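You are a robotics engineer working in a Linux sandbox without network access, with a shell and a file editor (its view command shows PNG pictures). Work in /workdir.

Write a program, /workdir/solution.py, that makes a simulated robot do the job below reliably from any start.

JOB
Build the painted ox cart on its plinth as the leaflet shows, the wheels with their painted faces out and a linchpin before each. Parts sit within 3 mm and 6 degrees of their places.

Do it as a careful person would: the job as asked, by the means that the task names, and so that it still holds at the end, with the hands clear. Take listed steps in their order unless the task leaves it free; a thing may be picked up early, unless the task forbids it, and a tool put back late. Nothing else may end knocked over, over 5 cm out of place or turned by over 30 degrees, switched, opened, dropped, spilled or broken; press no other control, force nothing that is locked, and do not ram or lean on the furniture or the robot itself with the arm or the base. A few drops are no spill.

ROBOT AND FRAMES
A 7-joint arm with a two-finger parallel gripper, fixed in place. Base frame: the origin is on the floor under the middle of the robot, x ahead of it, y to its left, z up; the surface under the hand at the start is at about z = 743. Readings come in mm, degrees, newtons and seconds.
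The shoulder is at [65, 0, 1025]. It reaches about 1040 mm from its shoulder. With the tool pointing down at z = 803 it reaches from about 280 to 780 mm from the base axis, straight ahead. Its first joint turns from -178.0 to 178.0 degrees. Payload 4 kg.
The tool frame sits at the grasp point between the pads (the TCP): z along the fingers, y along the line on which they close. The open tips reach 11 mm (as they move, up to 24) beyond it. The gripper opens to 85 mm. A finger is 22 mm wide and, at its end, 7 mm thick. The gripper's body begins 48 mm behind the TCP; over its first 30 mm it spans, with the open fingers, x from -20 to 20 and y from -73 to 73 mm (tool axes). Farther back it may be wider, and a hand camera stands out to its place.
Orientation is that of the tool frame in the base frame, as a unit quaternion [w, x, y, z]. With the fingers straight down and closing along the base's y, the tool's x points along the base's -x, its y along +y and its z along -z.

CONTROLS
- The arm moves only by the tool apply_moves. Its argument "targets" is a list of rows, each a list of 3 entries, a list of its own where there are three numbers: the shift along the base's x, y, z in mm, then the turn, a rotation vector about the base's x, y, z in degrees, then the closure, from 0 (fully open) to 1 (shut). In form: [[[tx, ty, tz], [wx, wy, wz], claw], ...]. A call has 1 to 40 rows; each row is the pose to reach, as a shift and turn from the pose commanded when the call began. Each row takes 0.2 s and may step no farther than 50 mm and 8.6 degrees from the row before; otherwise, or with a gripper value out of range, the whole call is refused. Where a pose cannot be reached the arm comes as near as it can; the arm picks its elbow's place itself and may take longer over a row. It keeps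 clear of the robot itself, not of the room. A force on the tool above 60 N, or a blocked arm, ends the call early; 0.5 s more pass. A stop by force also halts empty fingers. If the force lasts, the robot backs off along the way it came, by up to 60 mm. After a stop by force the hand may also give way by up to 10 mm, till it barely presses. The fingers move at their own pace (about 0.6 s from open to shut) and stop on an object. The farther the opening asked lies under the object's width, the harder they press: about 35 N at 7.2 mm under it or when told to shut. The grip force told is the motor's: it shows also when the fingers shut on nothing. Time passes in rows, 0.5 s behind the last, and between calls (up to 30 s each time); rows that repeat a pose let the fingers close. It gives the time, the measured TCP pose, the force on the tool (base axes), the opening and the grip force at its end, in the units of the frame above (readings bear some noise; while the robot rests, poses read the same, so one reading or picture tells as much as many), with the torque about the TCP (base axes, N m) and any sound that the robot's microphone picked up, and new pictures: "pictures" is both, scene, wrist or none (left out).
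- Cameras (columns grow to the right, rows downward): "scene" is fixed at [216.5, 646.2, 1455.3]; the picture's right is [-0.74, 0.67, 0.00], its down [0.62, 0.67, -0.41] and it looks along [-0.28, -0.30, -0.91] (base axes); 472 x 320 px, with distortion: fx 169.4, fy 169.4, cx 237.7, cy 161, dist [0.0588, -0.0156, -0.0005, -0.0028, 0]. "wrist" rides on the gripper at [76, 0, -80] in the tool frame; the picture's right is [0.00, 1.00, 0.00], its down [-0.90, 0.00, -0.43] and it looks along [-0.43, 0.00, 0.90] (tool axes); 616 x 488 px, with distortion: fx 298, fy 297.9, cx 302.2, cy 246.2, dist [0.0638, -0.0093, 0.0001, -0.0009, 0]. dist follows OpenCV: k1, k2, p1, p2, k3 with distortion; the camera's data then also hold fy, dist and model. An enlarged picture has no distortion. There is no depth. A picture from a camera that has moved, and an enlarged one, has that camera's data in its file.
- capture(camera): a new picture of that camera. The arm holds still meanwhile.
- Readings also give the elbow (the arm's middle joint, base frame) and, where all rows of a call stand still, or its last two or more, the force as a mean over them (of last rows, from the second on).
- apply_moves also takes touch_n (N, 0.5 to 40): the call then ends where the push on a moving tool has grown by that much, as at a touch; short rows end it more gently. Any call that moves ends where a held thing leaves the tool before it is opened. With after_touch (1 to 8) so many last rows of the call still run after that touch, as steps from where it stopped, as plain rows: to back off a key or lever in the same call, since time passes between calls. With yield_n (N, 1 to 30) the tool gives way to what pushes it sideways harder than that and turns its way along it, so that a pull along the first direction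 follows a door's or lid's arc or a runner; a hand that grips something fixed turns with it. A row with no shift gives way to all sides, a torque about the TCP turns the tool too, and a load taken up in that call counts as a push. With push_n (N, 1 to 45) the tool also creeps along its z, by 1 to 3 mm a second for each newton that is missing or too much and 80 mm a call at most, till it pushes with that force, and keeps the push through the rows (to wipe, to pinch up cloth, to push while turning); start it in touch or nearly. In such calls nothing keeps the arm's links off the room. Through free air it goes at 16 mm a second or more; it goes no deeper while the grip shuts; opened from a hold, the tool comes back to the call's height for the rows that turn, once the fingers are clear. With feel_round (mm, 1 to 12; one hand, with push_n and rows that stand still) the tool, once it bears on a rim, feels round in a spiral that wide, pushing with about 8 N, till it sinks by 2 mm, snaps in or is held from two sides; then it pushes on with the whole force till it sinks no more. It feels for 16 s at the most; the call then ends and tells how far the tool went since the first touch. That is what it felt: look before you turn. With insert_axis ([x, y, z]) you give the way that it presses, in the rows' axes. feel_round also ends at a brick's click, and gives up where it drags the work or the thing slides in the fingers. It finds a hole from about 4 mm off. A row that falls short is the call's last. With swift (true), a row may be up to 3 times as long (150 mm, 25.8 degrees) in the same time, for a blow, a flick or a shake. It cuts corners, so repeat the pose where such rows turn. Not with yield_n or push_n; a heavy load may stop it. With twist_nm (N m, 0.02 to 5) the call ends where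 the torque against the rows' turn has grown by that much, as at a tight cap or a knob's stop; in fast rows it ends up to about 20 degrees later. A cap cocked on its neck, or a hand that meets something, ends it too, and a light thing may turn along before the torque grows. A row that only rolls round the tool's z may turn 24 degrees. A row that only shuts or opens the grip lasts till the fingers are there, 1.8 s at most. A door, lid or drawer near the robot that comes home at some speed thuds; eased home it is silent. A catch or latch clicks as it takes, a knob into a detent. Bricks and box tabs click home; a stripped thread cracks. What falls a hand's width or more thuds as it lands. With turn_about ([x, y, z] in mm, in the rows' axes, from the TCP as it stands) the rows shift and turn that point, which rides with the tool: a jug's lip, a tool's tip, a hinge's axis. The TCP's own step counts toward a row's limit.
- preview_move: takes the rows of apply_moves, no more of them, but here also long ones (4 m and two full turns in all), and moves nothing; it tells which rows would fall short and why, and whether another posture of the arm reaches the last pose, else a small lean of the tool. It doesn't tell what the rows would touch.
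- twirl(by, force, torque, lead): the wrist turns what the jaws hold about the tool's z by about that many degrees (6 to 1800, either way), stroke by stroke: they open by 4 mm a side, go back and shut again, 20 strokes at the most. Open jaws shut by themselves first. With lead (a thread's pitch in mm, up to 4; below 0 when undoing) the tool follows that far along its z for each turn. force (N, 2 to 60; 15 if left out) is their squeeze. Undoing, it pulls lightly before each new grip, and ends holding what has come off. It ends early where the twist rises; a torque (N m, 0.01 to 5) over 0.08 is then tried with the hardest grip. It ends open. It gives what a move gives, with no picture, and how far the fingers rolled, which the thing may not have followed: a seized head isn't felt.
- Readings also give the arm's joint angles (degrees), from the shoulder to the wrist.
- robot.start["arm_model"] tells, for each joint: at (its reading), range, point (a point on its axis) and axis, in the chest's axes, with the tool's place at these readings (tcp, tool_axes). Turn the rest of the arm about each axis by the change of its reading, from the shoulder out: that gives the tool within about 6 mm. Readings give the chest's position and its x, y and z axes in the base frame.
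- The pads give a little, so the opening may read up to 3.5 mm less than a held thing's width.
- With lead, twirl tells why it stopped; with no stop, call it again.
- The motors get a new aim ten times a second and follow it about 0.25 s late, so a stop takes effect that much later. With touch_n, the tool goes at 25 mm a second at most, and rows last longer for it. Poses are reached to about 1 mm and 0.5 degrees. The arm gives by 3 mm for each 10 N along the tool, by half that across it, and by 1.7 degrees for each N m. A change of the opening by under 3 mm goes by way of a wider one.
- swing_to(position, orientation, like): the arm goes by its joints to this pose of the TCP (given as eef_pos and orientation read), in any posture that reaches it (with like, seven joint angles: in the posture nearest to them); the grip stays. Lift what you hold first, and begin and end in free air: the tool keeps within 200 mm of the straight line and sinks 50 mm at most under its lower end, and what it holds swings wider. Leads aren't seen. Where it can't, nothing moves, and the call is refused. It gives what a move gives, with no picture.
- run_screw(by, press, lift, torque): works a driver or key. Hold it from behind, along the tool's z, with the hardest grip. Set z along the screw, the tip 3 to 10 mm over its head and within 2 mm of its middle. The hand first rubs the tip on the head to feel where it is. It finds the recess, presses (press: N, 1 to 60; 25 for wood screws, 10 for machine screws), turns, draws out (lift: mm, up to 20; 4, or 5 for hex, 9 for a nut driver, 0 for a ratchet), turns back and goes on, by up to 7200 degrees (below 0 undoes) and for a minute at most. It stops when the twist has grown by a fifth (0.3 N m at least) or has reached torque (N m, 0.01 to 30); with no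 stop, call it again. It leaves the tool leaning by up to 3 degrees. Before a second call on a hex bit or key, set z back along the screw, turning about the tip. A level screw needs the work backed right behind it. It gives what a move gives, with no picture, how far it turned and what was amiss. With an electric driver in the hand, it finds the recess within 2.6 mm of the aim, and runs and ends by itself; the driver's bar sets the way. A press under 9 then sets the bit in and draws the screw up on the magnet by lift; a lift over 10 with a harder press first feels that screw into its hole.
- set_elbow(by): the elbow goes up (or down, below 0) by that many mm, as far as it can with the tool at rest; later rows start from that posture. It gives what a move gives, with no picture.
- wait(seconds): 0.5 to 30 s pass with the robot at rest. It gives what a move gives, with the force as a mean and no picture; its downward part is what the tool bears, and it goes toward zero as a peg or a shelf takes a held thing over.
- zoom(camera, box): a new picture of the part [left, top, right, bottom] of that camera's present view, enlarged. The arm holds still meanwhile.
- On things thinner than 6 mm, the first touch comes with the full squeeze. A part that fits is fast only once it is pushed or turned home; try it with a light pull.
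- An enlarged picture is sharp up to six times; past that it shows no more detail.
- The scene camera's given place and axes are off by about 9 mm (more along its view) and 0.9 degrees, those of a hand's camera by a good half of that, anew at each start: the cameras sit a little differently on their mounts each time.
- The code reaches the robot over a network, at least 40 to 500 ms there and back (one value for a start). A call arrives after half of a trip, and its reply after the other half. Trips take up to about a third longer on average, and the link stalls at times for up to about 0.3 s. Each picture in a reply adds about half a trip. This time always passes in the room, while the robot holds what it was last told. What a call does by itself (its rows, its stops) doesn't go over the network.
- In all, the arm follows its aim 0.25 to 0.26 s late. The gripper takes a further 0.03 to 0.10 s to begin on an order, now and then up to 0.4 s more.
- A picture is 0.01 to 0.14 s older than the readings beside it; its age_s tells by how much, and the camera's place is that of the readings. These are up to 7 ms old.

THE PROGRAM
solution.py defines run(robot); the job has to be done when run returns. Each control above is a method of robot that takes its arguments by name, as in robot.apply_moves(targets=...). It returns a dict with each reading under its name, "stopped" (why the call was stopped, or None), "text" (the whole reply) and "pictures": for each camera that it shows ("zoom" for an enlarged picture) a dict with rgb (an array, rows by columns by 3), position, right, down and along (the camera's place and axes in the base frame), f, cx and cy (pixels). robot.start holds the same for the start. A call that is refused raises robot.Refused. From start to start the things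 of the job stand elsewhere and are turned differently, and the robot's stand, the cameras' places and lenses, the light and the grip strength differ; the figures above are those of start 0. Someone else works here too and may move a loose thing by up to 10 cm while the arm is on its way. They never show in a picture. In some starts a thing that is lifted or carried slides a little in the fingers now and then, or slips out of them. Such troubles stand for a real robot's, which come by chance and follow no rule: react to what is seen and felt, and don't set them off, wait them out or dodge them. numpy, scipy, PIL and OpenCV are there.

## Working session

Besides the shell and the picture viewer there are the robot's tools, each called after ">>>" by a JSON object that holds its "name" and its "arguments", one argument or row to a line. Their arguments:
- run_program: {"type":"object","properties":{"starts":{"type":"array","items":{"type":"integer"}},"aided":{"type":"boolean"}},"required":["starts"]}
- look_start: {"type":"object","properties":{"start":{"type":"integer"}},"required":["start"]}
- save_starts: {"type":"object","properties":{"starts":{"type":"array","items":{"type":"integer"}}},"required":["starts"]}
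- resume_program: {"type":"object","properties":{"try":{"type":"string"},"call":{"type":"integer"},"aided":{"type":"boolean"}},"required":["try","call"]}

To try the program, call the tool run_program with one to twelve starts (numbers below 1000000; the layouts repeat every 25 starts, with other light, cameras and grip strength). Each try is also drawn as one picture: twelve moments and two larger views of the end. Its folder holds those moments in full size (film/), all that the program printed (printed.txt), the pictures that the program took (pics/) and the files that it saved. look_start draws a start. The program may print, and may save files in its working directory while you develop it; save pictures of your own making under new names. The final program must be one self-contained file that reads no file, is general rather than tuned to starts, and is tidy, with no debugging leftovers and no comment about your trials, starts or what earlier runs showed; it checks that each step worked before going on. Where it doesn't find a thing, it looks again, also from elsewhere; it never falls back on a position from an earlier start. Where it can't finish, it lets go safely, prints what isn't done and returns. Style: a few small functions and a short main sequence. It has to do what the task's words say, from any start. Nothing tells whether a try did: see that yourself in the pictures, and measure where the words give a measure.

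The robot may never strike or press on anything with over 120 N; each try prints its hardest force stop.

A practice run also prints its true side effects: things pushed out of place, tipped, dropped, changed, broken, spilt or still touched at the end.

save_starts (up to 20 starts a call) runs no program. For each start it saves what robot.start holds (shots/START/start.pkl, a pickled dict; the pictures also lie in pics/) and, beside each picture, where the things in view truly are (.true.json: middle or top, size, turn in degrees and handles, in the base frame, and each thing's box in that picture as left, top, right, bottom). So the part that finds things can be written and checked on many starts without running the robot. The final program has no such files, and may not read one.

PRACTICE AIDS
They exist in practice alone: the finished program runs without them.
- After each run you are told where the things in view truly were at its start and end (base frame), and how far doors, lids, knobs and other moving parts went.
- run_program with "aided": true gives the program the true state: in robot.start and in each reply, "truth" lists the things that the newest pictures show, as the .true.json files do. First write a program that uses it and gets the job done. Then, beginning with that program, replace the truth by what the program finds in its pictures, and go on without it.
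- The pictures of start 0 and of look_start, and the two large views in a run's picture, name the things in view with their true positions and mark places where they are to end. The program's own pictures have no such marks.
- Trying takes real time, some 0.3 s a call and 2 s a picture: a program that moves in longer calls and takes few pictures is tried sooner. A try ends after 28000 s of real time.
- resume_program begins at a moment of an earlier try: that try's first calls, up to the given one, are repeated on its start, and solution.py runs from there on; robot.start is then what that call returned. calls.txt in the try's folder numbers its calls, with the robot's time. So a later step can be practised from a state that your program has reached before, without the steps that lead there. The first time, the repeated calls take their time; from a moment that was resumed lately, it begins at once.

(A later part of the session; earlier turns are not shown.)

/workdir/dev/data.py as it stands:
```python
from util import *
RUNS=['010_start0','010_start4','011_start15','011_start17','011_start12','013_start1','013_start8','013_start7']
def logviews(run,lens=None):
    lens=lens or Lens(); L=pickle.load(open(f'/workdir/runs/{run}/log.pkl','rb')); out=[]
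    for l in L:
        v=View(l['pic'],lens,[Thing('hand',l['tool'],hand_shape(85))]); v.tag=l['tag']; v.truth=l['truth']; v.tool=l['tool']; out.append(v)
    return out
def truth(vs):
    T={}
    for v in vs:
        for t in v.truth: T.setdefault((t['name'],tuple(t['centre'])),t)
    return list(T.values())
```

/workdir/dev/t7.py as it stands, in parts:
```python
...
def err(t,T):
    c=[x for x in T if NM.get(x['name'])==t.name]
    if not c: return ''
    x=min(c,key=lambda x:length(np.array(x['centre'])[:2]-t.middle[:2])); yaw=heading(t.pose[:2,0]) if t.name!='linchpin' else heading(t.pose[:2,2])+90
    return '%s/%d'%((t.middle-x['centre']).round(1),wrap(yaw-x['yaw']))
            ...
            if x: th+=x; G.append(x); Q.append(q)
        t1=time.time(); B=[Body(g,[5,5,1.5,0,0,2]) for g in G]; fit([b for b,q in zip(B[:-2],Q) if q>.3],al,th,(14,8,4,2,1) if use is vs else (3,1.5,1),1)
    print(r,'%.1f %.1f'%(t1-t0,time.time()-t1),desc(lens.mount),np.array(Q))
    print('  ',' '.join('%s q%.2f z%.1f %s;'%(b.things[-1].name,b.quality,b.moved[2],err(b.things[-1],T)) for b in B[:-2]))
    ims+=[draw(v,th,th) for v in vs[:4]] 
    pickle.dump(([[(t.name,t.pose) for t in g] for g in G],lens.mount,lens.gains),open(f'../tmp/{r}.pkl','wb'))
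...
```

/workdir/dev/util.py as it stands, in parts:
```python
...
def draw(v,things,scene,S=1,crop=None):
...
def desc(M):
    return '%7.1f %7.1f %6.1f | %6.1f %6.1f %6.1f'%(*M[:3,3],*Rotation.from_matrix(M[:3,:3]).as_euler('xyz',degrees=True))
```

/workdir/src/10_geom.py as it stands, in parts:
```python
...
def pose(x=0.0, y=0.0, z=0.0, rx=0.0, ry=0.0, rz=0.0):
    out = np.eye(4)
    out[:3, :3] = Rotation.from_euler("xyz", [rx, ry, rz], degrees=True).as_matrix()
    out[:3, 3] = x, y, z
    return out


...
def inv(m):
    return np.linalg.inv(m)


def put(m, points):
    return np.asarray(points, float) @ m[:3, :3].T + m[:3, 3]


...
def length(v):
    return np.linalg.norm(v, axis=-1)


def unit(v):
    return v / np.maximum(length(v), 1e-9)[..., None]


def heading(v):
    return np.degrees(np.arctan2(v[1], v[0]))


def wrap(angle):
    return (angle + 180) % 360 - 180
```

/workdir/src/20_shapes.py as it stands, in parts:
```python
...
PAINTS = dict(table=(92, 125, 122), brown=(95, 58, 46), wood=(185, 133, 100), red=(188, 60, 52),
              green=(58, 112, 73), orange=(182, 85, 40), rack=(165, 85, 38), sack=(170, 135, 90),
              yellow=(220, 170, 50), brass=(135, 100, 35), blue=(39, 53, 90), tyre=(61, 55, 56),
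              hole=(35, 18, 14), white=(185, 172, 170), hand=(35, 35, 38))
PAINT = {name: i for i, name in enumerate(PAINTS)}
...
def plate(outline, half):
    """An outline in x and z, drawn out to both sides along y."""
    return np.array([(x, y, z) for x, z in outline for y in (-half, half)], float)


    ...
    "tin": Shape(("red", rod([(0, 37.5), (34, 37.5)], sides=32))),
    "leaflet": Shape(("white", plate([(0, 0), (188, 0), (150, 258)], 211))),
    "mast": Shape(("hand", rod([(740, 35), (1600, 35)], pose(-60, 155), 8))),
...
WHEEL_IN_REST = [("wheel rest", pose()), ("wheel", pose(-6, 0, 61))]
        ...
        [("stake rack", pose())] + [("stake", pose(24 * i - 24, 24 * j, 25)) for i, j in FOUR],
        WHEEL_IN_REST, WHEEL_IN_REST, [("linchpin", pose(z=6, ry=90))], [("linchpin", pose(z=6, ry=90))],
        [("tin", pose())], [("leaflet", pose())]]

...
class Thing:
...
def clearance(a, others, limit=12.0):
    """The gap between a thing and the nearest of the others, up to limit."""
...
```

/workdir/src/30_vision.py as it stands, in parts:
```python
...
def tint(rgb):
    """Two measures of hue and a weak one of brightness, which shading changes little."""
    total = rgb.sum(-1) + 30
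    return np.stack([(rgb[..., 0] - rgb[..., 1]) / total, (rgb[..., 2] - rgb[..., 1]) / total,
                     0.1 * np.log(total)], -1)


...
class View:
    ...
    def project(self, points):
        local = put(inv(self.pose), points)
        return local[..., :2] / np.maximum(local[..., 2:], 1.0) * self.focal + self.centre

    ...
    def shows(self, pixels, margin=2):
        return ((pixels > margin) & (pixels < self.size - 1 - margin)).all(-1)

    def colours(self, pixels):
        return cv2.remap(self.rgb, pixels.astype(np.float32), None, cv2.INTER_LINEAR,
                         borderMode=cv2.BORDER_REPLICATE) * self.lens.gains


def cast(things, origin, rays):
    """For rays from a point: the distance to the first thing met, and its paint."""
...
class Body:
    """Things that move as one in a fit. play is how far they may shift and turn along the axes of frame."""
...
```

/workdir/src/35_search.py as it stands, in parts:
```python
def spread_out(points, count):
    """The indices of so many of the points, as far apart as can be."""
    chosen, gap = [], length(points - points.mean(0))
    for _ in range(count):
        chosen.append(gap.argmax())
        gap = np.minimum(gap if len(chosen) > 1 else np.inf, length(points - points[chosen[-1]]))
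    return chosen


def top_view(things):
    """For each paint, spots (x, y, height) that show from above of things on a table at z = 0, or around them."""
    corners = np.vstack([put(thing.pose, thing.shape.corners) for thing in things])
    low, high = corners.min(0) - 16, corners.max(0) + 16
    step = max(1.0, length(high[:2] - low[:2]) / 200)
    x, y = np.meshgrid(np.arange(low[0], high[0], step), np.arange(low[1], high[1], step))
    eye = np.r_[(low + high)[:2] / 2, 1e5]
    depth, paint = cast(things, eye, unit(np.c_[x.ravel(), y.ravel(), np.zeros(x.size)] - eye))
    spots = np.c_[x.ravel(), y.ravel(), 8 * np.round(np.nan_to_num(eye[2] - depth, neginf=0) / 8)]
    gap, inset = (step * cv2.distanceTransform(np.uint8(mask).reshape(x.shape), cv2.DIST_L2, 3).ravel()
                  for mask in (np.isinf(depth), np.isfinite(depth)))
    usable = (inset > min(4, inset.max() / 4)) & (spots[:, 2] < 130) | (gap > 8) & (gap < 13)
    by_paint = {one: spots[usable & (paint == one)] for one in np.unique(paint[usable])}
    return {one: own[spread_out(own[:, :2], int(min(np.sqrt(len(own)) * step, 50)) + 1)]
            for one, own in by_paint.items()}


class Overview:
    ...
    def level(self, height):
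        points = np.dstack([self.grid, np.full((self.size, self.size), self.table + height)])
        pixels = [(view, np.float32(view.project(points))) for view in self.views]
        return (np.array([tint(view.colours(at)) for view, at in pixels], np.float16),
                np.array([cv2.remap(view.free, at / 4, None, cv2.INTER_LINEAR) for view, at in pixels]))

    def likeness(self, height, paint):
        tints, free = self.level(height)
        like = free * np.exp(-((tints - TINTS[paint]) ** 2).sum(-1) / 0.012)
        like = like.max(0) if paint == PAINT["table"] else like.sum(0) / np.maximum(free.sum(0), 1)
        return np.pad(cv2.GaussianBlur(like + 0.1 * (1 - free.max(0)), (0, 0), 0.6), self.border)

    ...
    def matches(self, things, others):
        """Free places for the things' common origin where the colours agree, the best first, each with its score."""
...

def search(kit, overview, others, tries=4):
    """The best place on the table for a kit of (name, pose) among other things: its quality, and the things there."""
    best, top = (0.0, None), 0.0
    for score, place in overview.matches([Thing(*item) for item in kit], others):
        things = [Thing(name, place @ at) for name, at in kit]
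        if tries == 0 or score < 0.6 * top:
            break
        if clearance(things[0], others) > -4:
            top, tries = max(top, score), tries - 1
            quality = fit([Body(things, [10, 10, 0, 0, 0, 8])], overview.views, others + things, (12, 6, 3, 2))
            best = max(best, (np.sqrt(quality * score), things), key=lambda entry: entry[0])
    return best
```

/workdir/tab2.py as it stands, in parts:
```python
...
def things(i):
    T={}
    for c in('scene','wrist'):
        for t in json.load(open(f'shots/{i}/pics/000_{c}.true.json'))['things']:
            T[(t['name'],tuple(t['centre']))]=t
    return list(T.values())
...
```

```bash
cd /workdir; python - <<'EOF'
s=open('src/35_search.py').read()
s=s.replace('''        like = free * np.exp(-((tints - TINTS[paint]) ** 2).sum(-1) / 0.012)
        like = like.max(0) if paint == PAINT["table"] else like.sum(0) / np.maximum(free.sum(0), 1)
''','''        like = free * np.exp(-((tints - TINTS[paint]) ** 2).sum(-1) / 0.012)
        like = like.max(0) if paint == PAINT["table"] else (like * (1 - bare)).sum(0) / np.maximum(free.sum(0), 1)
''').replace("tints, free = self.level(height)","tints, bare, free = self.level(height)")
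s=s.replace('''        return (np.array([tint(view.colours(at)) for view, at in pixels], np.float16),
                np.array([cv2.remap(view.free, at / 4, None, cv2.INTER_LINEAR) for view, at in pixels]))
''','''        tints = np.array([tint(view.colours(at)) for view, at in pixels])
        free = [cv2.remap(view.free, at / 4, None, cv2.INTER_LINEAR) for view, at in pixels]
        return tints, resemblance(tints, "table") ** 2, np.array(free)
''')
s=s.replace("free * np.exp(-((tints - TINTS[paint]) ** 2).sum(-1) / 0.012)","free * resemblance(tints, list(PAINTS)[paint])")
s=s.replace("for one in np.unique(paint[usable])}","for one in set(paint[usable]) - {PAINT[\"hole\"]}}")
s=s.replace('''def spread_out(''','''def resemblance(tints, paint):
    miss = tints - TINTS[PAINT[paint]]
    return np.exp(np.einsum("...i,...i", miss, miss) / -0.012)


def spread_out(''')
open('src/35_search.py','w').write(s)
s=open('src/20_shapes.py').read()
s=s.replace("plate([(0, 0), (188, 0), (150, 258)], 211)","plate([(0, 0), (150, 0), (150, 258)], 211)")
s=s.replace('''WHEEL_IN_REST, WHEEL_IN_REST, [("linchpin", pose(z=6, ry=90))], [("linchpin", pose(z=6, ry=90))],
        [("tin", pose())], [("leaflet", pose())]]''','''WHEEL_IN_REST, WHEEL_IN_REST, [("tin", pose())], [("leaflet", pose())],
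        [("linchpin", pose(z=6, ry=90))], [("linchpin", pose(z=6, ry=90))]]''')
open('src/20_shapes.py','w').write(s)
s=open('dev/t7.py').read()
s=s.replace("[b for b,q in zip(B[:-2],Q) if q>.3]","[b for b,q in zip(B,Q) if q>.3 and b.things[0].name not in('tin','leaflet')]").replace("for b in B[:-2]))","for b in B))")
s=s.replace("ims+=[draw(v,th,th) for v in vs[:4]] ","ims+=[draw(v,th,th) for v in vs[1:3]]").replace("ims[:8]","ims[:12]")
open('dev/t7.py','w').write(s)
EOF
cd dev; python t7.py
```

```text
010_start0 18.3 1.0     1.4     1.7  -13.3 |   -0.3    0.2   -0.3 [0.82 0.84 0.79 0.85 0.87 0.7  0.58 0.57 0.56 0.63 0.21 0.78 0.76]
   plinth q0.83 z0.4 [-1.2 -0.1  2.4]/0; axle q0.93 z0.1 [-1.  -0.4  0.4]/0; pole q0.87 z0.2 [-1.1 -0.7  0.5]/0; bed q0.90 z0.4 [-0.5 -0.5  0.7]/0; yoke q0.97 z0.6 ; long board q0.70 z0.2 [-1.  -0.8  1. ]/0; stake q0.92 z0.4 [-0.6 -0.8  0.2]/0; wheel q0.63 z0.5 [-0.9 -0.2  0.8]/179; wheel q0.66 z0.3 [-0.6 -1.1  0.6]/0; tin q0.00 z0.0 ; leaflet q0.00 z0.0 ; linchpin q0.88 z0.2 [-0.3 -0.7  0.5]/0; linchpin q0.82 z0.0 [-1.1 -0.9  0.3]/0;
010_start4 20.9 1.1     1.6     1.6    1.5 |    0.1   -0.1    0.2 [0.77 0.83 0.86 0.86 0.83 0.7  0.59 0.6  0.56 0.38 0.1  0.8  0.73]
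   plinth q0.76 z0.3 [-0.1  0.2  2.3]/0; axle q0.89 z0.1 [0.  0.1 0.4]/179; pole q0.95 z0.5 [-0.8  0.1  0.8]/0; bed q0.92 z0.3 [ 0.1 -0.4  0.6]/0; yoke q0.85 z1.1 ; long board q0.73 z0.9 [0.  0.5 1.7]/0; stake q0.92 z0.7 [ 0.1 -0.3  0.5]/0; wheel q0.76 z0.7 [ 0.8 -1.   1. ]/0; wheel q0.63 z-0.1 [0.  0.9 0.2]/-177; tin q0.00 z0.0 ; leaflet q0.00 z0.0 ; linchpin q0.84 z0.5 [-0.6 -0.7  0.8]/0; linchpin q0.82 z0.0 [ 0.5 -0.3  0.3]/0;
011_start15 20.2 1.2    -7.5     2.7   -7.9 |   -0.2    0.2    0.2 [0.8  0.83 0.79 0.81 0.83 0.77 0.58 0.54 0.51 0.66 0.13 0.76 0.74]
   plinth q0.85 z0.6 [ 0.5 -0.9  2.6]/0; axle q0.95 z-0.1 [-0.1 -0.8  0.3]/179; pole q0.88 z0.5 [ 0.1 -1.2  0.8]/0; bed q0.91 z0.7 [-0.1 -1.   1. ]/0; yoke q0.84 z0.9 ; long board q0.75 z0.7 [-0.2 -0.9  1.5]/0; stake q0.88 z0.7 [ 0.4 -0.3  0.5]/0; wheel q0.60 z1.1 [0.1 2.3 1.4]/-179; wheel q0.57 z0.4 [-0.5 -1.   0.7]/0; tin q0.00 z0.0 ; leaflet q0.00 z0.0 ; linchpin q0.85 z0.5 [ 0.7 -1.2  0.8]/1; linchpin q0.94 z0.2 [-0.2 -0.3  0.5]/0;
011_start17 21.1 1.2     4.6    -4.1   -0.9 |    0.1    0.1   -0.2 [0.8  0.81 0.85 0.81 0.9  0.69 0.56 0.59 0.53 0.73 0.16 0.8  0.8 ]
   plinth q0.83 z0.8 [0.6 0.2 2.8]/0; axle q0.84 z0.6 [0.4 0.3 0.9]/0; pole q0.94 z0.4 [ 0.7 -0.5  0.7]/0; bed q0.86 z0.4 [0.4 0.1 0.7]/0; yoke q0.95 z1.2 ; long board q0.68 z0.9 [0.7 1.  1.7]/0; stake q0.88 z1.3 [0.6 0.6 1.1]/0; wheel q0.66 z0.5 [ 0.6 -0.4  0.8]/-179; wheel q0.65 z0.9 [ 0.3 -0.3  1.2]/0; tin q0.00 z0.0 ; leaflet q0.00 z0.0 ; linchpin q0.86 z0.7 [0.6 0.4 1. ]/0; linchpin q1.00 z0.4 [-0.5  0.3  0.7]/0;
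011_start12 19.6 1.2     5.7    -3.4    5.2 |    0.2    0.1   -0.3 [0.82 0.84 0.85 0.85 0.87 0.7  0.57 0.57 0.5  0.62 0.18 0.78 0.7 ]
   plinth q0.86 z1.0 [ 0.6 -0.6  3. ]/0; axle q0.94 z0.9 [ 1.8 -0.2  1.2]/0; pole q1.00 z1.1 [ 1.7 -0.   1.4]/0; bed q0.91 z1.7 [ 1.2 -0.2  2. ]/0; yoke q0.97 z1.3 ; long board q0.75 z0.8 [ 1.3 -0.4  1.6]/0; stake q0.85 z0.5 [ 0.6 -0.1  0.3]/0; wheel q0.71 z0.7 [ 1.4 -0.3  1. ]/0; wheel q0.51 z1.6 [-0.6  2.7  1.9]/-179; tin q0.00 z0.0 ; leaflet q0.00 z0.0 ; linchpin q0.83 z0.6 [ 0.8 -0.1  0.9]/0; linchpin q0.70 z0.5 [ 1.4 -0.5  0.8]/0;
013_start1 20.2 1.3     0.5    -0.1    2.9 |   -0.1   -0.3   -0.6 [0.79 0.84 0.86 0.83 0.9  0.76 0.51 0.54 0.52 0.59 0.21 0.58 0.77]
   plinth q0.81 z0.3 [-0.7  0.6  2.3]/0; axle q0.93 z-0.3 [-0.7  0.3  0. ]/0; pole q0.97 z-0.0 [-0.5  0.1  0.3]/0; bed q0.87 z-0.7 [-0.1 -0.1 -0.4]/-179; yoke q0.93 z-0.6 ; long board q0.78 z1.0 [-0.1  0.7  1.8]/0; stake q0.86 z0.3 [-0.   0.4  0.1]/0; wheel q0.69 z0.4 [-0.4 -0.4  0.7]/0; wheel q0.45 z0.1 [-3.5  1.4  0.4]/179; tin q0.00 z0.0 ; leaflet q0.00 z0.0 ; linchpin q0.49 z0.0 [336.9 235.    0.3]/-81; linchpin q0.91 z0.0 [ 0.3 -0.   0.3]/0;
013_start8 24.3 1.6     1.3     0.6   -3.0 |    0.2    0.4    0.0 [0.82 0.87 0.81 0.85 0.89 0.73 0.56 0.63 0.57 0.62 0.16 0.81 0.78]
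   plinth q0.87 z0.3 [-0.5  0.8  2.3]/0; axle q0.96 z0.2 [-0.4  0.8  0.6]/0; pole q0.97 z0.4 [-0.7  0.1  0.7]/0; bed q0.87 z0.5 [0.1 1.2 0.8]/0; yoke q1.00 z0.2 ; long board q0.71 z0.4 [-0.3  0.7  1.2]/0; stake q0.91 z0.2 [-0.8  1.1  0. ]/0; wheel q0.69 z0.3 [0.3 0.7 0.6]/179; wheel q0.71 z0.6 [1.1 0.1 0.9]/0; tin q0.00 z0.0 ; leaflet q0.00 z0.0 ; linchpin q0.95 z-0.1 [-0.7  1.3  0.2]/0; linchpin q0.84 z0.2 [-0.2  0.8  0.5]/0;
013_start7 23.3 1.8    -3.1     3.9   -5.3 |    0.3    0.0    0.5 [0.47 0.84 0.85 0.87 0.88 0.77 0.55 0.57 0.57 0.63 0.47 0.81 0.76]
   plinth q0.29 z0.6 [-19.9  19.3   2.6]/1; axle q0.95 z-0.2 [0.1 1.3 0.1]/179; pole q0.96 z-0.3 [0.4 1.5 0. ]/0; bed q0.94 z0.0 [0.3 1.3 0.3]/-179; yoke q0.89 z0.5 ; long board q0.78 z0.1 [-0.   1.5  0.9]/0; stake q0.84 z0.2 [-0.7  1.8  0. ]/0; wheel q0.66 z0.4 [0.5 1.2 0.7]/0; wheel q0.57 z-0.1 [-1.7  3.2  0.2]/-179; tin q0.00 z0.0 ; leaflet q0.00 z0.0 ; linchpin q0.91 z0.0 [-0.6  1.9  0.3]/0; linchpin q0.80 z0.1 [0.3 0.8 0.4]/1;
```

View /workdir/tmp/a.png

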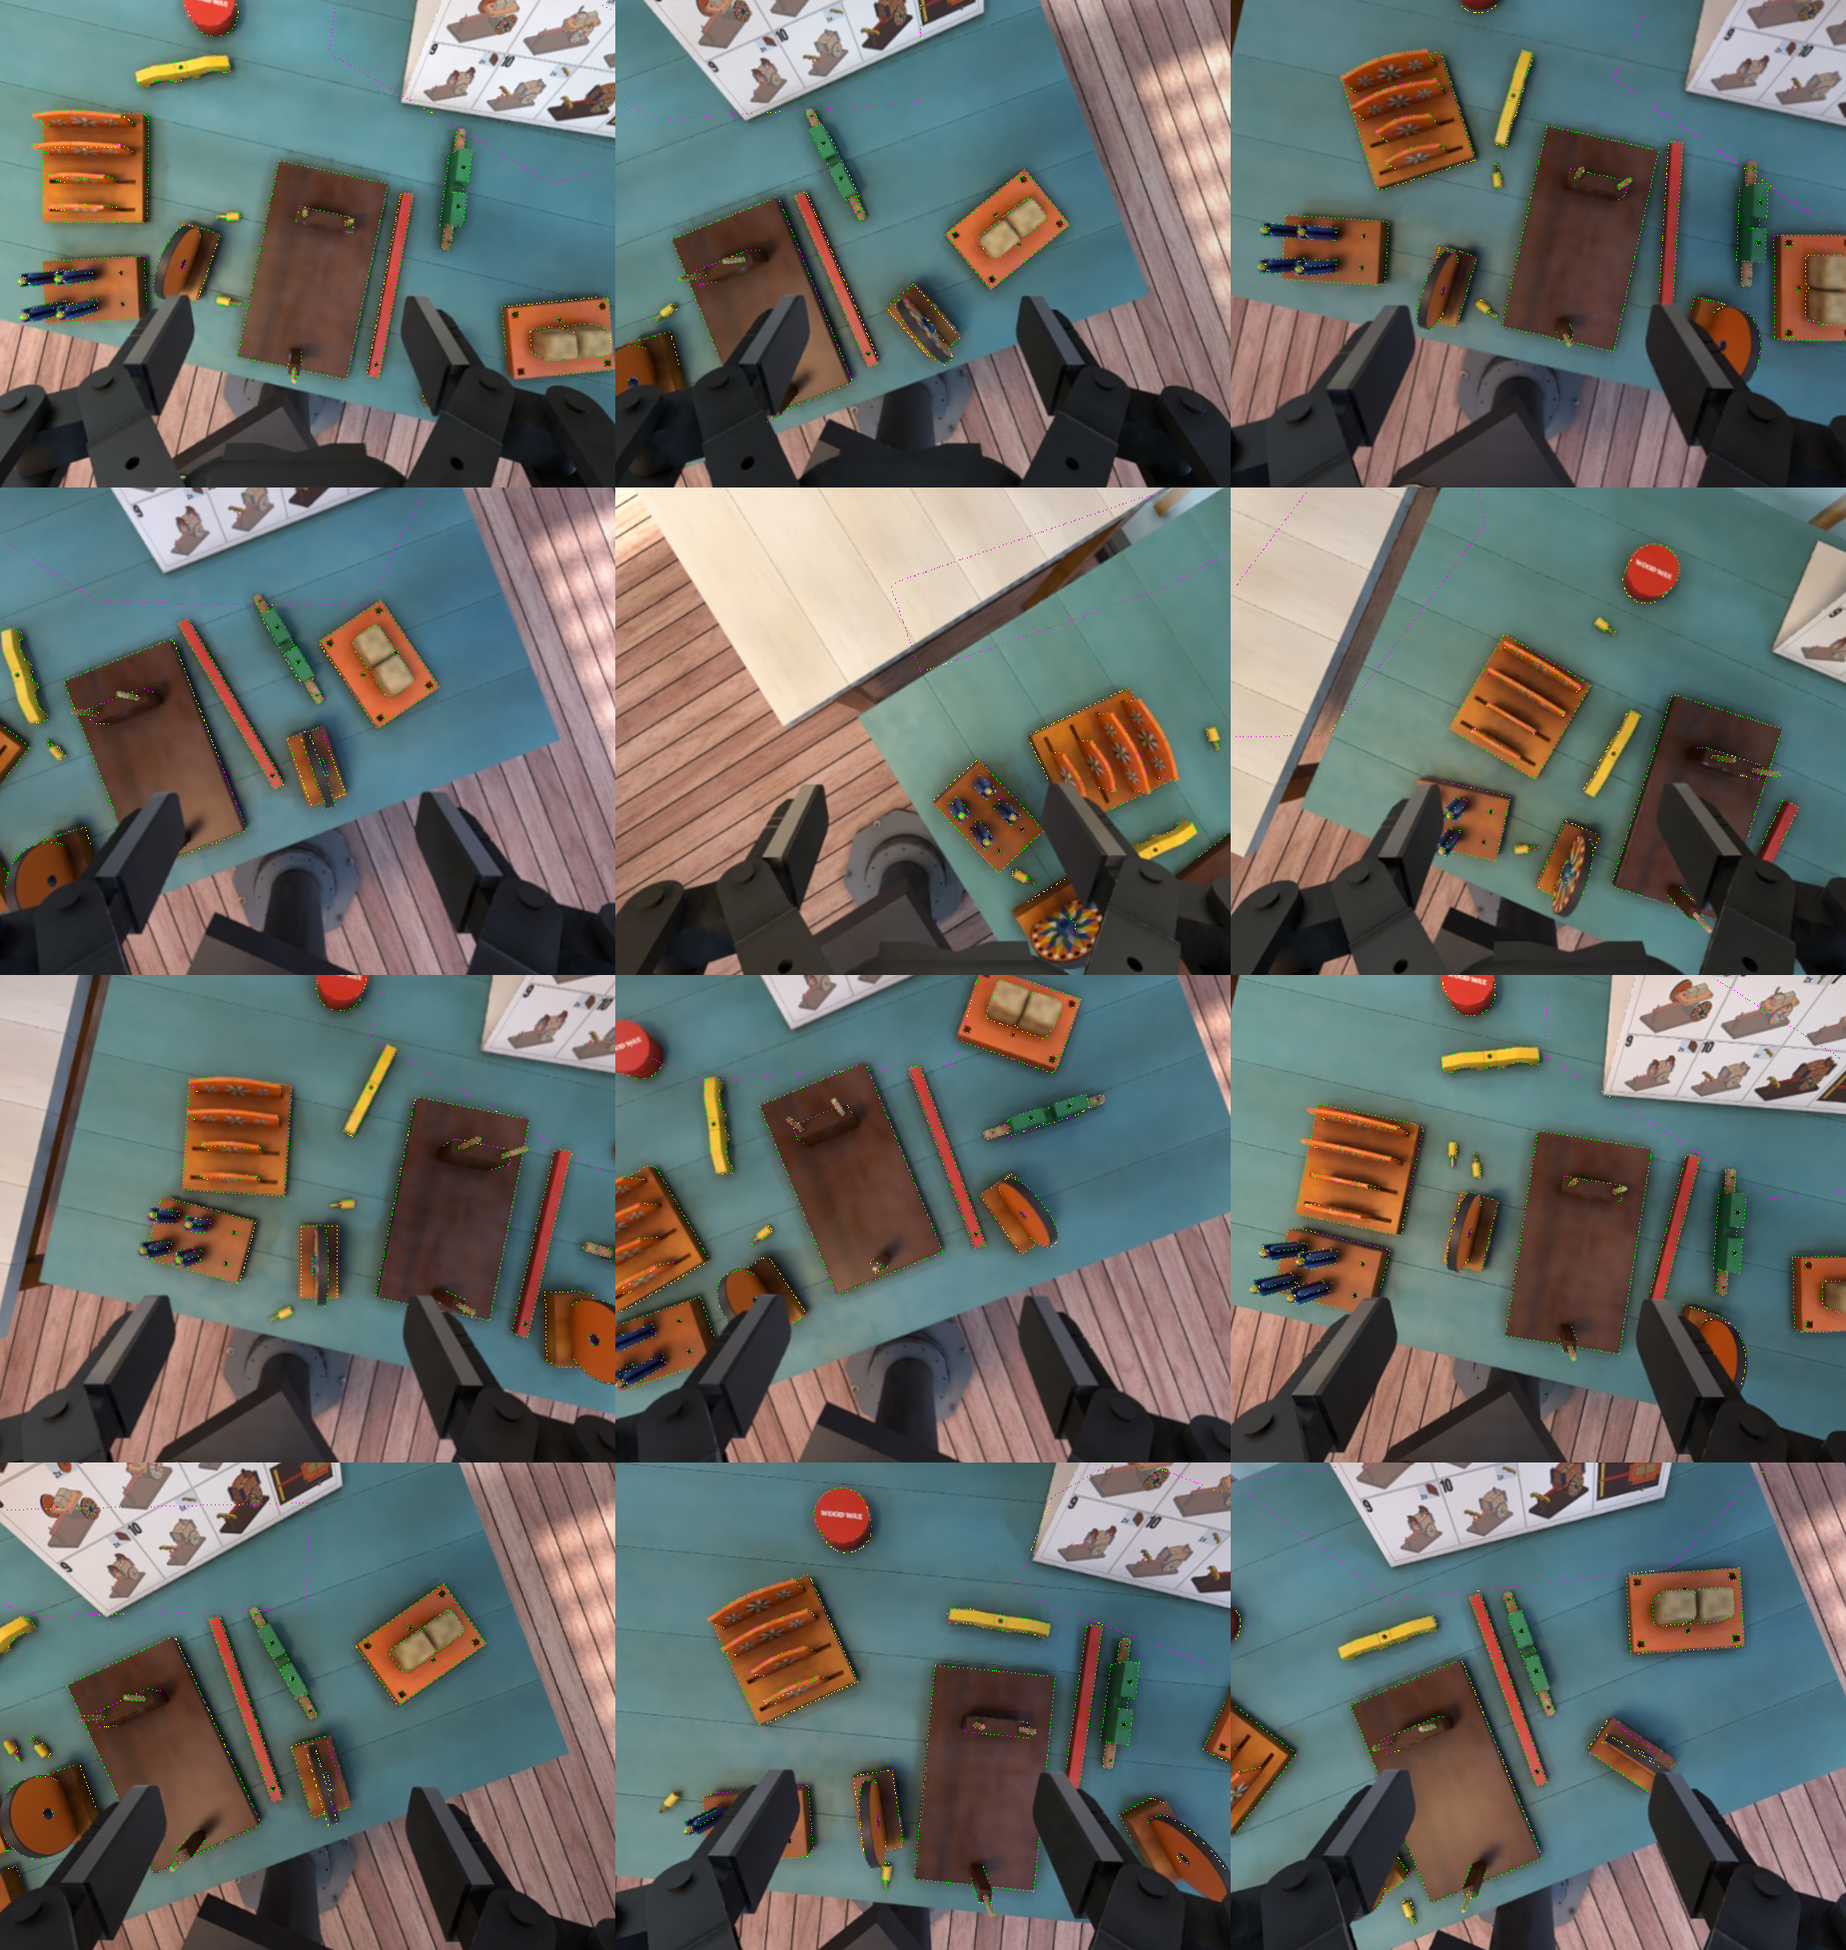

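```bash
cd /workdir; python - <<'EOF'
s=open('src/35_search.py').read()
a=s.index("    gap, inset = "); b=s.index("    by_paint")
s=s[:a]+'''    covered, low = np.isfinite(depth), spots[:, 2] < 130
    inset, gap, low_gap = (step * cv2.distanceTransform(np.uint8(mask).reshape(x.shape), cv2.DIST_L2, 3).ravel()
                           for mask in (covered, ~covered, ~(covered & low)))
    usable = (inset > min(4, inset.max() / 4)) & low | (gap > 8) & (low_gap < 13)
'''+s[b:]
s=s.replace("low, high = corners.min(0) - 16, corners.max(0) + 16","first, last = corners.min(0)[:2] - 16, corners.max(0)[:2] + 16").replace("length(high[:2] - low[:2])","length(last - first)").replace("np.arange(low[0], high[0], step), np.arange(low[1], high[1], step)","np.arange(first[0], last[0], step), np.arange(first[1], last[1], step)").replace("(low + high)[:2] / 2","(first + last) / 2")
a=s.index("def search(")
s=s[:a]+'''def search(kit, overview, others):
    """The best place on the table for a kit of (name, pose) among other things: its rating, and the things there."""
    found = []
    for score, place in overview.matches([Thing(*item) for item in kit], others):
        things = [Thing(name, place @ at) for name, at in kit]
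        if len(found) == 8 or any(rating ** 2 > score for rating, _ in found):
            break
        if clearance(things[0], others) > -4:
            quality = fit([Body(things, [10, 10, 0, 0, 0, 8])], overview.views, others + things, (12, 6, 3, 2))
            found.append((np.sqrt(quality * score), things))
    return max(found, key=lambda entry: entry[0], default=(0.0, []))


'''
open('src/35_search.py','w').write(s)
s=open('dev/t7.py').read()
s=s.replace("print('  ',' '.join('%s q%.2f z%.1f %s;'%(b.things[-1].name,b.quality,b.moved[2],err(b.things[-1],T)) for b in B))","print('  ',' '.join('%s %s;'%(b.things[-1].name[:3],err(b.things[-1],T)) for b in B))")
s=s.replace("vs[1:3]]","vs[2:3]]")
open('dev/t7.py','w').write(s)
EOF
cd dev; python t7.py
```

```text
010_start0 25.6 1.1     1.4     1.7  -13.3 |   -0.3    0.2   -0.3 [0.82 0.84 0.79 0.85 0.87 0.7  0.58 0.58 0.56 0.63 0.82 0.78 0.76]
   pli [-1.2 -0.1  2.4]/0; axl [-0.9 -0.4  0.4]/0; pol [-1.1 -0.7  0.5]/0; bed [-0.5 -0.5  0.7]/0; yok ; lon [-1.  -0.8  1. ]/0; sta [-0.6 -0.7  0.2]/0; whe [-0.9 -0.3  0.8]/179; whe [-0.6 -1.1  0.5]/0; tin ; lea ; lin [-0.3 -0.6  0.5]/0; lin [-1.1 -0.9  0.3]/0;
010_start4 29.1 1.2     1.6     1.6    1.5 |    0.1   -0.1    0.2 [0.78 0.83 0.86 0.86 0.84 0.7  0.59 0.6  0.56 0.67 0.74 0.79 0.73]
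   pli [-0.1  0.2  2.3]/0; axl [0.  0.1 0.4]/179; pol [-0.9  0.   0.8]/0; bed [ 0.  -0.4  0.7]/0; yok ; lon [0.  0.5 1.7]/0; sta [ 0.1 -0.3  0.5]/0; whe [ 0.7 -1.   1. ]/0; whe [0.1 0.9 0.1]/-177; tin ; lea ; lin [-0.6 -0.7  0.8]/0; lin [ 0.5 -0.3  0.3]/0;
011_start15 30.1 1.5    -7.5     2.7   -7.9 |   -0.2    0.2    0.2 [0.8  0.83 0.79 0.81 0.83 0.77 0.58 0.54 0.51 0.66 0.77 0.76 0.74]
   pli [ 0.5 -0.9  2.6]/0; axl [-0.1 -0.8  0.3]/179; pol [ 0.1 -1.2  0.8]/0; bed [-0.1 -1.   1. ]/0; yok ; lon [-0.2 -0.9  1.5]/0; sta [ 0.4 -0.3  0.5]/0; whe [0.1 2.3 1.4]/-179; whe [-0.5 -1.   0.7]/0; tin ; lea ; lin [ 0.7 -1.2  0.8]/1; lin [-0.2 -0.3  0.5]/0;
011_start17 35.3 1.5     4.6    -4.1   -0.9 |    0.1    0.1   -0.2 [0.8  0.81 0.85 0.81 0.9  0.69 0.56 0.59 0.53 0.73 0.76 0.8  0.8 ]
   pli [0.6 0.3 2.8]/0; axl [0.4 0.3 1. ]/0; pol [ 0.7 -0.5  0.7]/0; bed [0.3 0.1 0.7]/0; yok ; lon [0.7 1.  1.8]/0; sta [0.6 0.6 1.2]/0; whe [ 0.6 -0.4  0.8]/-179; whe [ 0.3 -0.3  1.2]/0; tin ; lea ; lin [0.5 0.4 1. ]/0; lin [-0.5  0.3  0.8]/0;
011_start12 30.1 1.7     5.8    -3.4    5.3 |    0.2    0.1   -0.4 [0.82 0.84 0.85 0.85 0.87 0.7  0.57 0.57 0.5  0.62 0.65 0.78 0.7 ]
   pli [ 0.7 -0.6  3. ]/0; axl [ 1.8 -0.2  1.1]/0; pol [1.7 0.  1.4]/0; bed [ 1.2 -0.1  1.9]/0; yok ; lon [ 1.2 -0.4  1.5]/0; sta [ 0.6 -0.1  0.2]/0; whe [ 1.4 -0.3  0.9]/0; whe [-0.6  0.2  1.7]/177; tin ; lea ; lin [ 0.7 -0.1  0.8]/0; lin [ 1.4 -0.5  0.7]/0;
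013_start1 33.8 2.7     0.5    -0.1    2.9 |   -0.1   -0.3   -0.6 [0.79 0.84 0.86 0.83 0.9  0.76 0.51 0.54 0.52 0.59 0.83 0.77 0.55]
   pli [-0.7  0.6  2.3]/0; axl [-0.7  0.3  0. ]/0; pol [-0.5  0.1  0.3]/0; bed [-0.1 -0.2 -0.4]/0; yok ; lon [-0.1  0.6  1.8]/0; sta [-0.   0.4  0.1]/0; whe [-0.4 -0.4  0.7]/0; whe [-3.5  1.4  0.4]/179; tin ; lea ; lin [ 0.3 -0.1  0.3]/0; lin [338.3 234.1   0.4]/-80;
013_start8 34.2 1.3     1.3     0.6   -3.0 |    0.2    0.4    0.0 [0.82 0.87 0.81 0.85 0.89 0.73 0.56 0.63 0.57 0.62 0.74 0.81 0.78]
   pli [-0.5  0.8  2.3]/0; axl [-0.4  0.8  0.6]/0; pol [-0.7  0.1  0.7]/0; bed [0.1 1.2 0.8]/0; yok ; lon [-0.3  0.7  1.2]/0; sta [-0.8  1.1  0. ]/0; whe [0.3 0.7 0.6]/179; whe [1.1 0.1 0.9]/0; tin ; lea ; lin [-0.7  1.3  0.2]/0; lin [-0.2  0.8  0.5]/0;
013_start7 32.2 1.2    -3.1     3.9   -5.3 |    0.3    0.0    0.5 [0.47 0.85 0.85 0.87 0.88 0.77 0.55 0.58 0.57 0.63 0.72 0.81 0.76]
   pli [-19.9  19.3   2.6]/1; axl [0.1 1.4 0.1]/179; pol [0.4 1.5 0. ]/0; bed [0.3 1.3 0.3]/-179; yok ; lon [-0.   1.5  0.9]/0; sta [-0.7  1.8  0. ]/0; whe [0.5 1.2 0.7]/0; whe [-1.7  3.2  0.3]/-179; tin ; lea ; lin [-0.6  1.9  0.3]/0; lin [0.1 0.8 0.3]/1;
```

View /workdir/tmp/a.png

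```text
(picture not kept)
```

```bash
cd /workdir; python - <<'EOF'
s=open('src/35_search.py').read()
s=s.replace('''            found.append((np.sqrt(quality * score), things))
''','''            found.append((np.sqrt(quality * score) * (clearance(things[0], others) > -2), things))
''')
s+='''def plain_side(wheel, views, scene):
    """Above 0 if the pictures show plain wood on the wheel's plain face and paint on the other, below 0 if not."""
    ring = rod([(0, 24), (0, 36), (0, 47)], pose(ry=90))
    vote = 0.0
    for view, side in itertools.product(views, (-1, 1)):
        points, eye = put(wheel.pose, ring + [6 + 6.1 * side, 0, 0]), view.pose[:3, 3]
        facing, pixels = side * unit(eye - points) @ wheel.pose[:3, 0], view.project(points)
        depth, _ = cast([*scene, *view.riders], eye, unit(points - eye))
        seen = view.shows(pixels) & (facing > 0.2) & (depth > length(points - eye) - 2)
        if seen.sum() > 15:
            tints = tint(view.colours(pixels[None, seen])[0])
            even = (length(tints - np.median(tints, axis=0)) < 0.06).mean()
            vote -= side * (even - 0.7) * facing[seen].sum() / len(ring)
    return vote


'''
open('src/35_search.py','w').write(s)
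EOF
cat > dev/t9.py <<'EOF'
from data import *
for r in RUNS:
    al=[v for v in logviews(r) if v.tag!='mast']; G,m,g=pickle.load(open(f'../tmp/{r}.pkl','rb')); al[0].lens.mount=m; al[0].lens.gains=g
    G=[[Thing(*i) for i in g] for g in G]; th=sum(G,[]); T=[t for t in truth(al) if 'wheel' in t['name']]
    for g in G:
        if g[-1].name=='wheel':
            rest,w=g; v0=plain_side(w,al,th); v1=plain_side(w,al[:5],th)
            if v0<0: w.pose=w.pose@pose(12,rz=180)
            B=[Body([rest],[3,3,0,0,0,5]),Body([w],[3,3,1,2,2,4])]; fit(B,al,th,(6,3,1.5,1))
            x=min(T,key=lambda x:length(np.array(x['centre'])-w.middle))
            print(r,'%.2f %.2f %.2f'%(v0,v1,plain_side(w,al,th)),'q %.2f %.2f'%(B[0].quality,B[1].quality),desc(inv(rest.pose)@w.pose),(w.middle-x['centre']).round(1),round(wrap(heading(w.pose[:2,0])-x['yaw'])))
EOF
cd dev; python t9.py
```

```text
010_start0 0.09 0.00 0.09 q 0.60 0.85    -2.7    -0.9   61.0 |    0.0   -0.1    0.8 [-0.1 -1.6  0.8] -180
010_start0 0.31 0.13 0.32 q 0.59 0.80    -6.3     0.8   61.1 |   -0.1    0.3    0.5 [-0.5 -1.3  0.6] 0
010_start4 0.36 0.18 0.37 q 0.74 0.79    -5.4     0.9   60.8 |    0.1    0.5   -0.1 [ 0.2 -0.9  0.8] 0
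010_start4 0.39 0.12 0.39 q 0.70 0.87    -2.9    -1.0   61.1 |   -0.2   -0.6    0.4 [-0.2 -0.5  0.4] 180
011_start15 0.17 0.06 0.17 q 0.82 0.91    -2.7    -1.2   60.5 |    0.0   -0.1   -0.0 [-0.7 -1.2  0.9] -180
011_start15 0.27 0.27 0.29 q 0.48 0.80    -6.0    -0.6   61.1 |    0.0    0.1   -3.2 [-0.3 -1.   0.7] 0
011_start17 0.48 0.19 0.48 q 0.72 0.88    -3.1    -0.2   61.2 |    0.2   -0.3   -0.1 [ 0.6 -0.5  1.1] 180
011_start17 0.39 0.34 0.39 q 0.74 0.86    -3.1    -0.3   60.8 |   -0.1   -0.0    0.2 [ 0.3 -0.1  0.9] 0
011_start12 0.63 0.32 0.62 q 0.83 0.89    -3.2     0.9   61.0 |   -0.1   -0.0   -0.0 [ 1.4 -0.3  0.9] 0
011_start12 0.62 0.14 0.66 q 0.75 0.91    -2.4     0.0   60.5 |    0.0   -0.2    0.3 [ 0.8 -0.9  1.2] -180
013_start1 0.49 0.19 0.49 q 0.73 0.88    -3.3    -0.3   61.1 |    0.1   -0.2    0.1 [-0.4 -0.2  0.8] 0
013_start1 0.18 0.03 0.21 q 0.69 0.83    -2.9    -1.2   61.0 |    0.0    0.5    0.1 [-0.9 -0.5  0.3] 179
013_start8 0.43 0.20 0.44 q 0.72 0.89    -3.3    -0.1   61.3 |    0.1   -0.2   -0.2 [0.3 0.6 1. ] 180
013_start8 0.20 0.20 0.12 q 0.56 0.87    -5.0     1.1   60.9 |    0.2    0.1   -0.2 [0.  0.4 0.8] -1
013_start7 0.23 0.16 0.23 q 0.45 0.88    -6.0    -0.6   61.0 |    0.0   -0.1   -3.0 [0.5 1.3 0.6] 1
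013_start7 0.24 0.09 0.24 q 0.75 0.85    -3.0    -0.9   61.1 |   -0.0   -0.2    0.3 [0.2 0.7 0.4] -180
```

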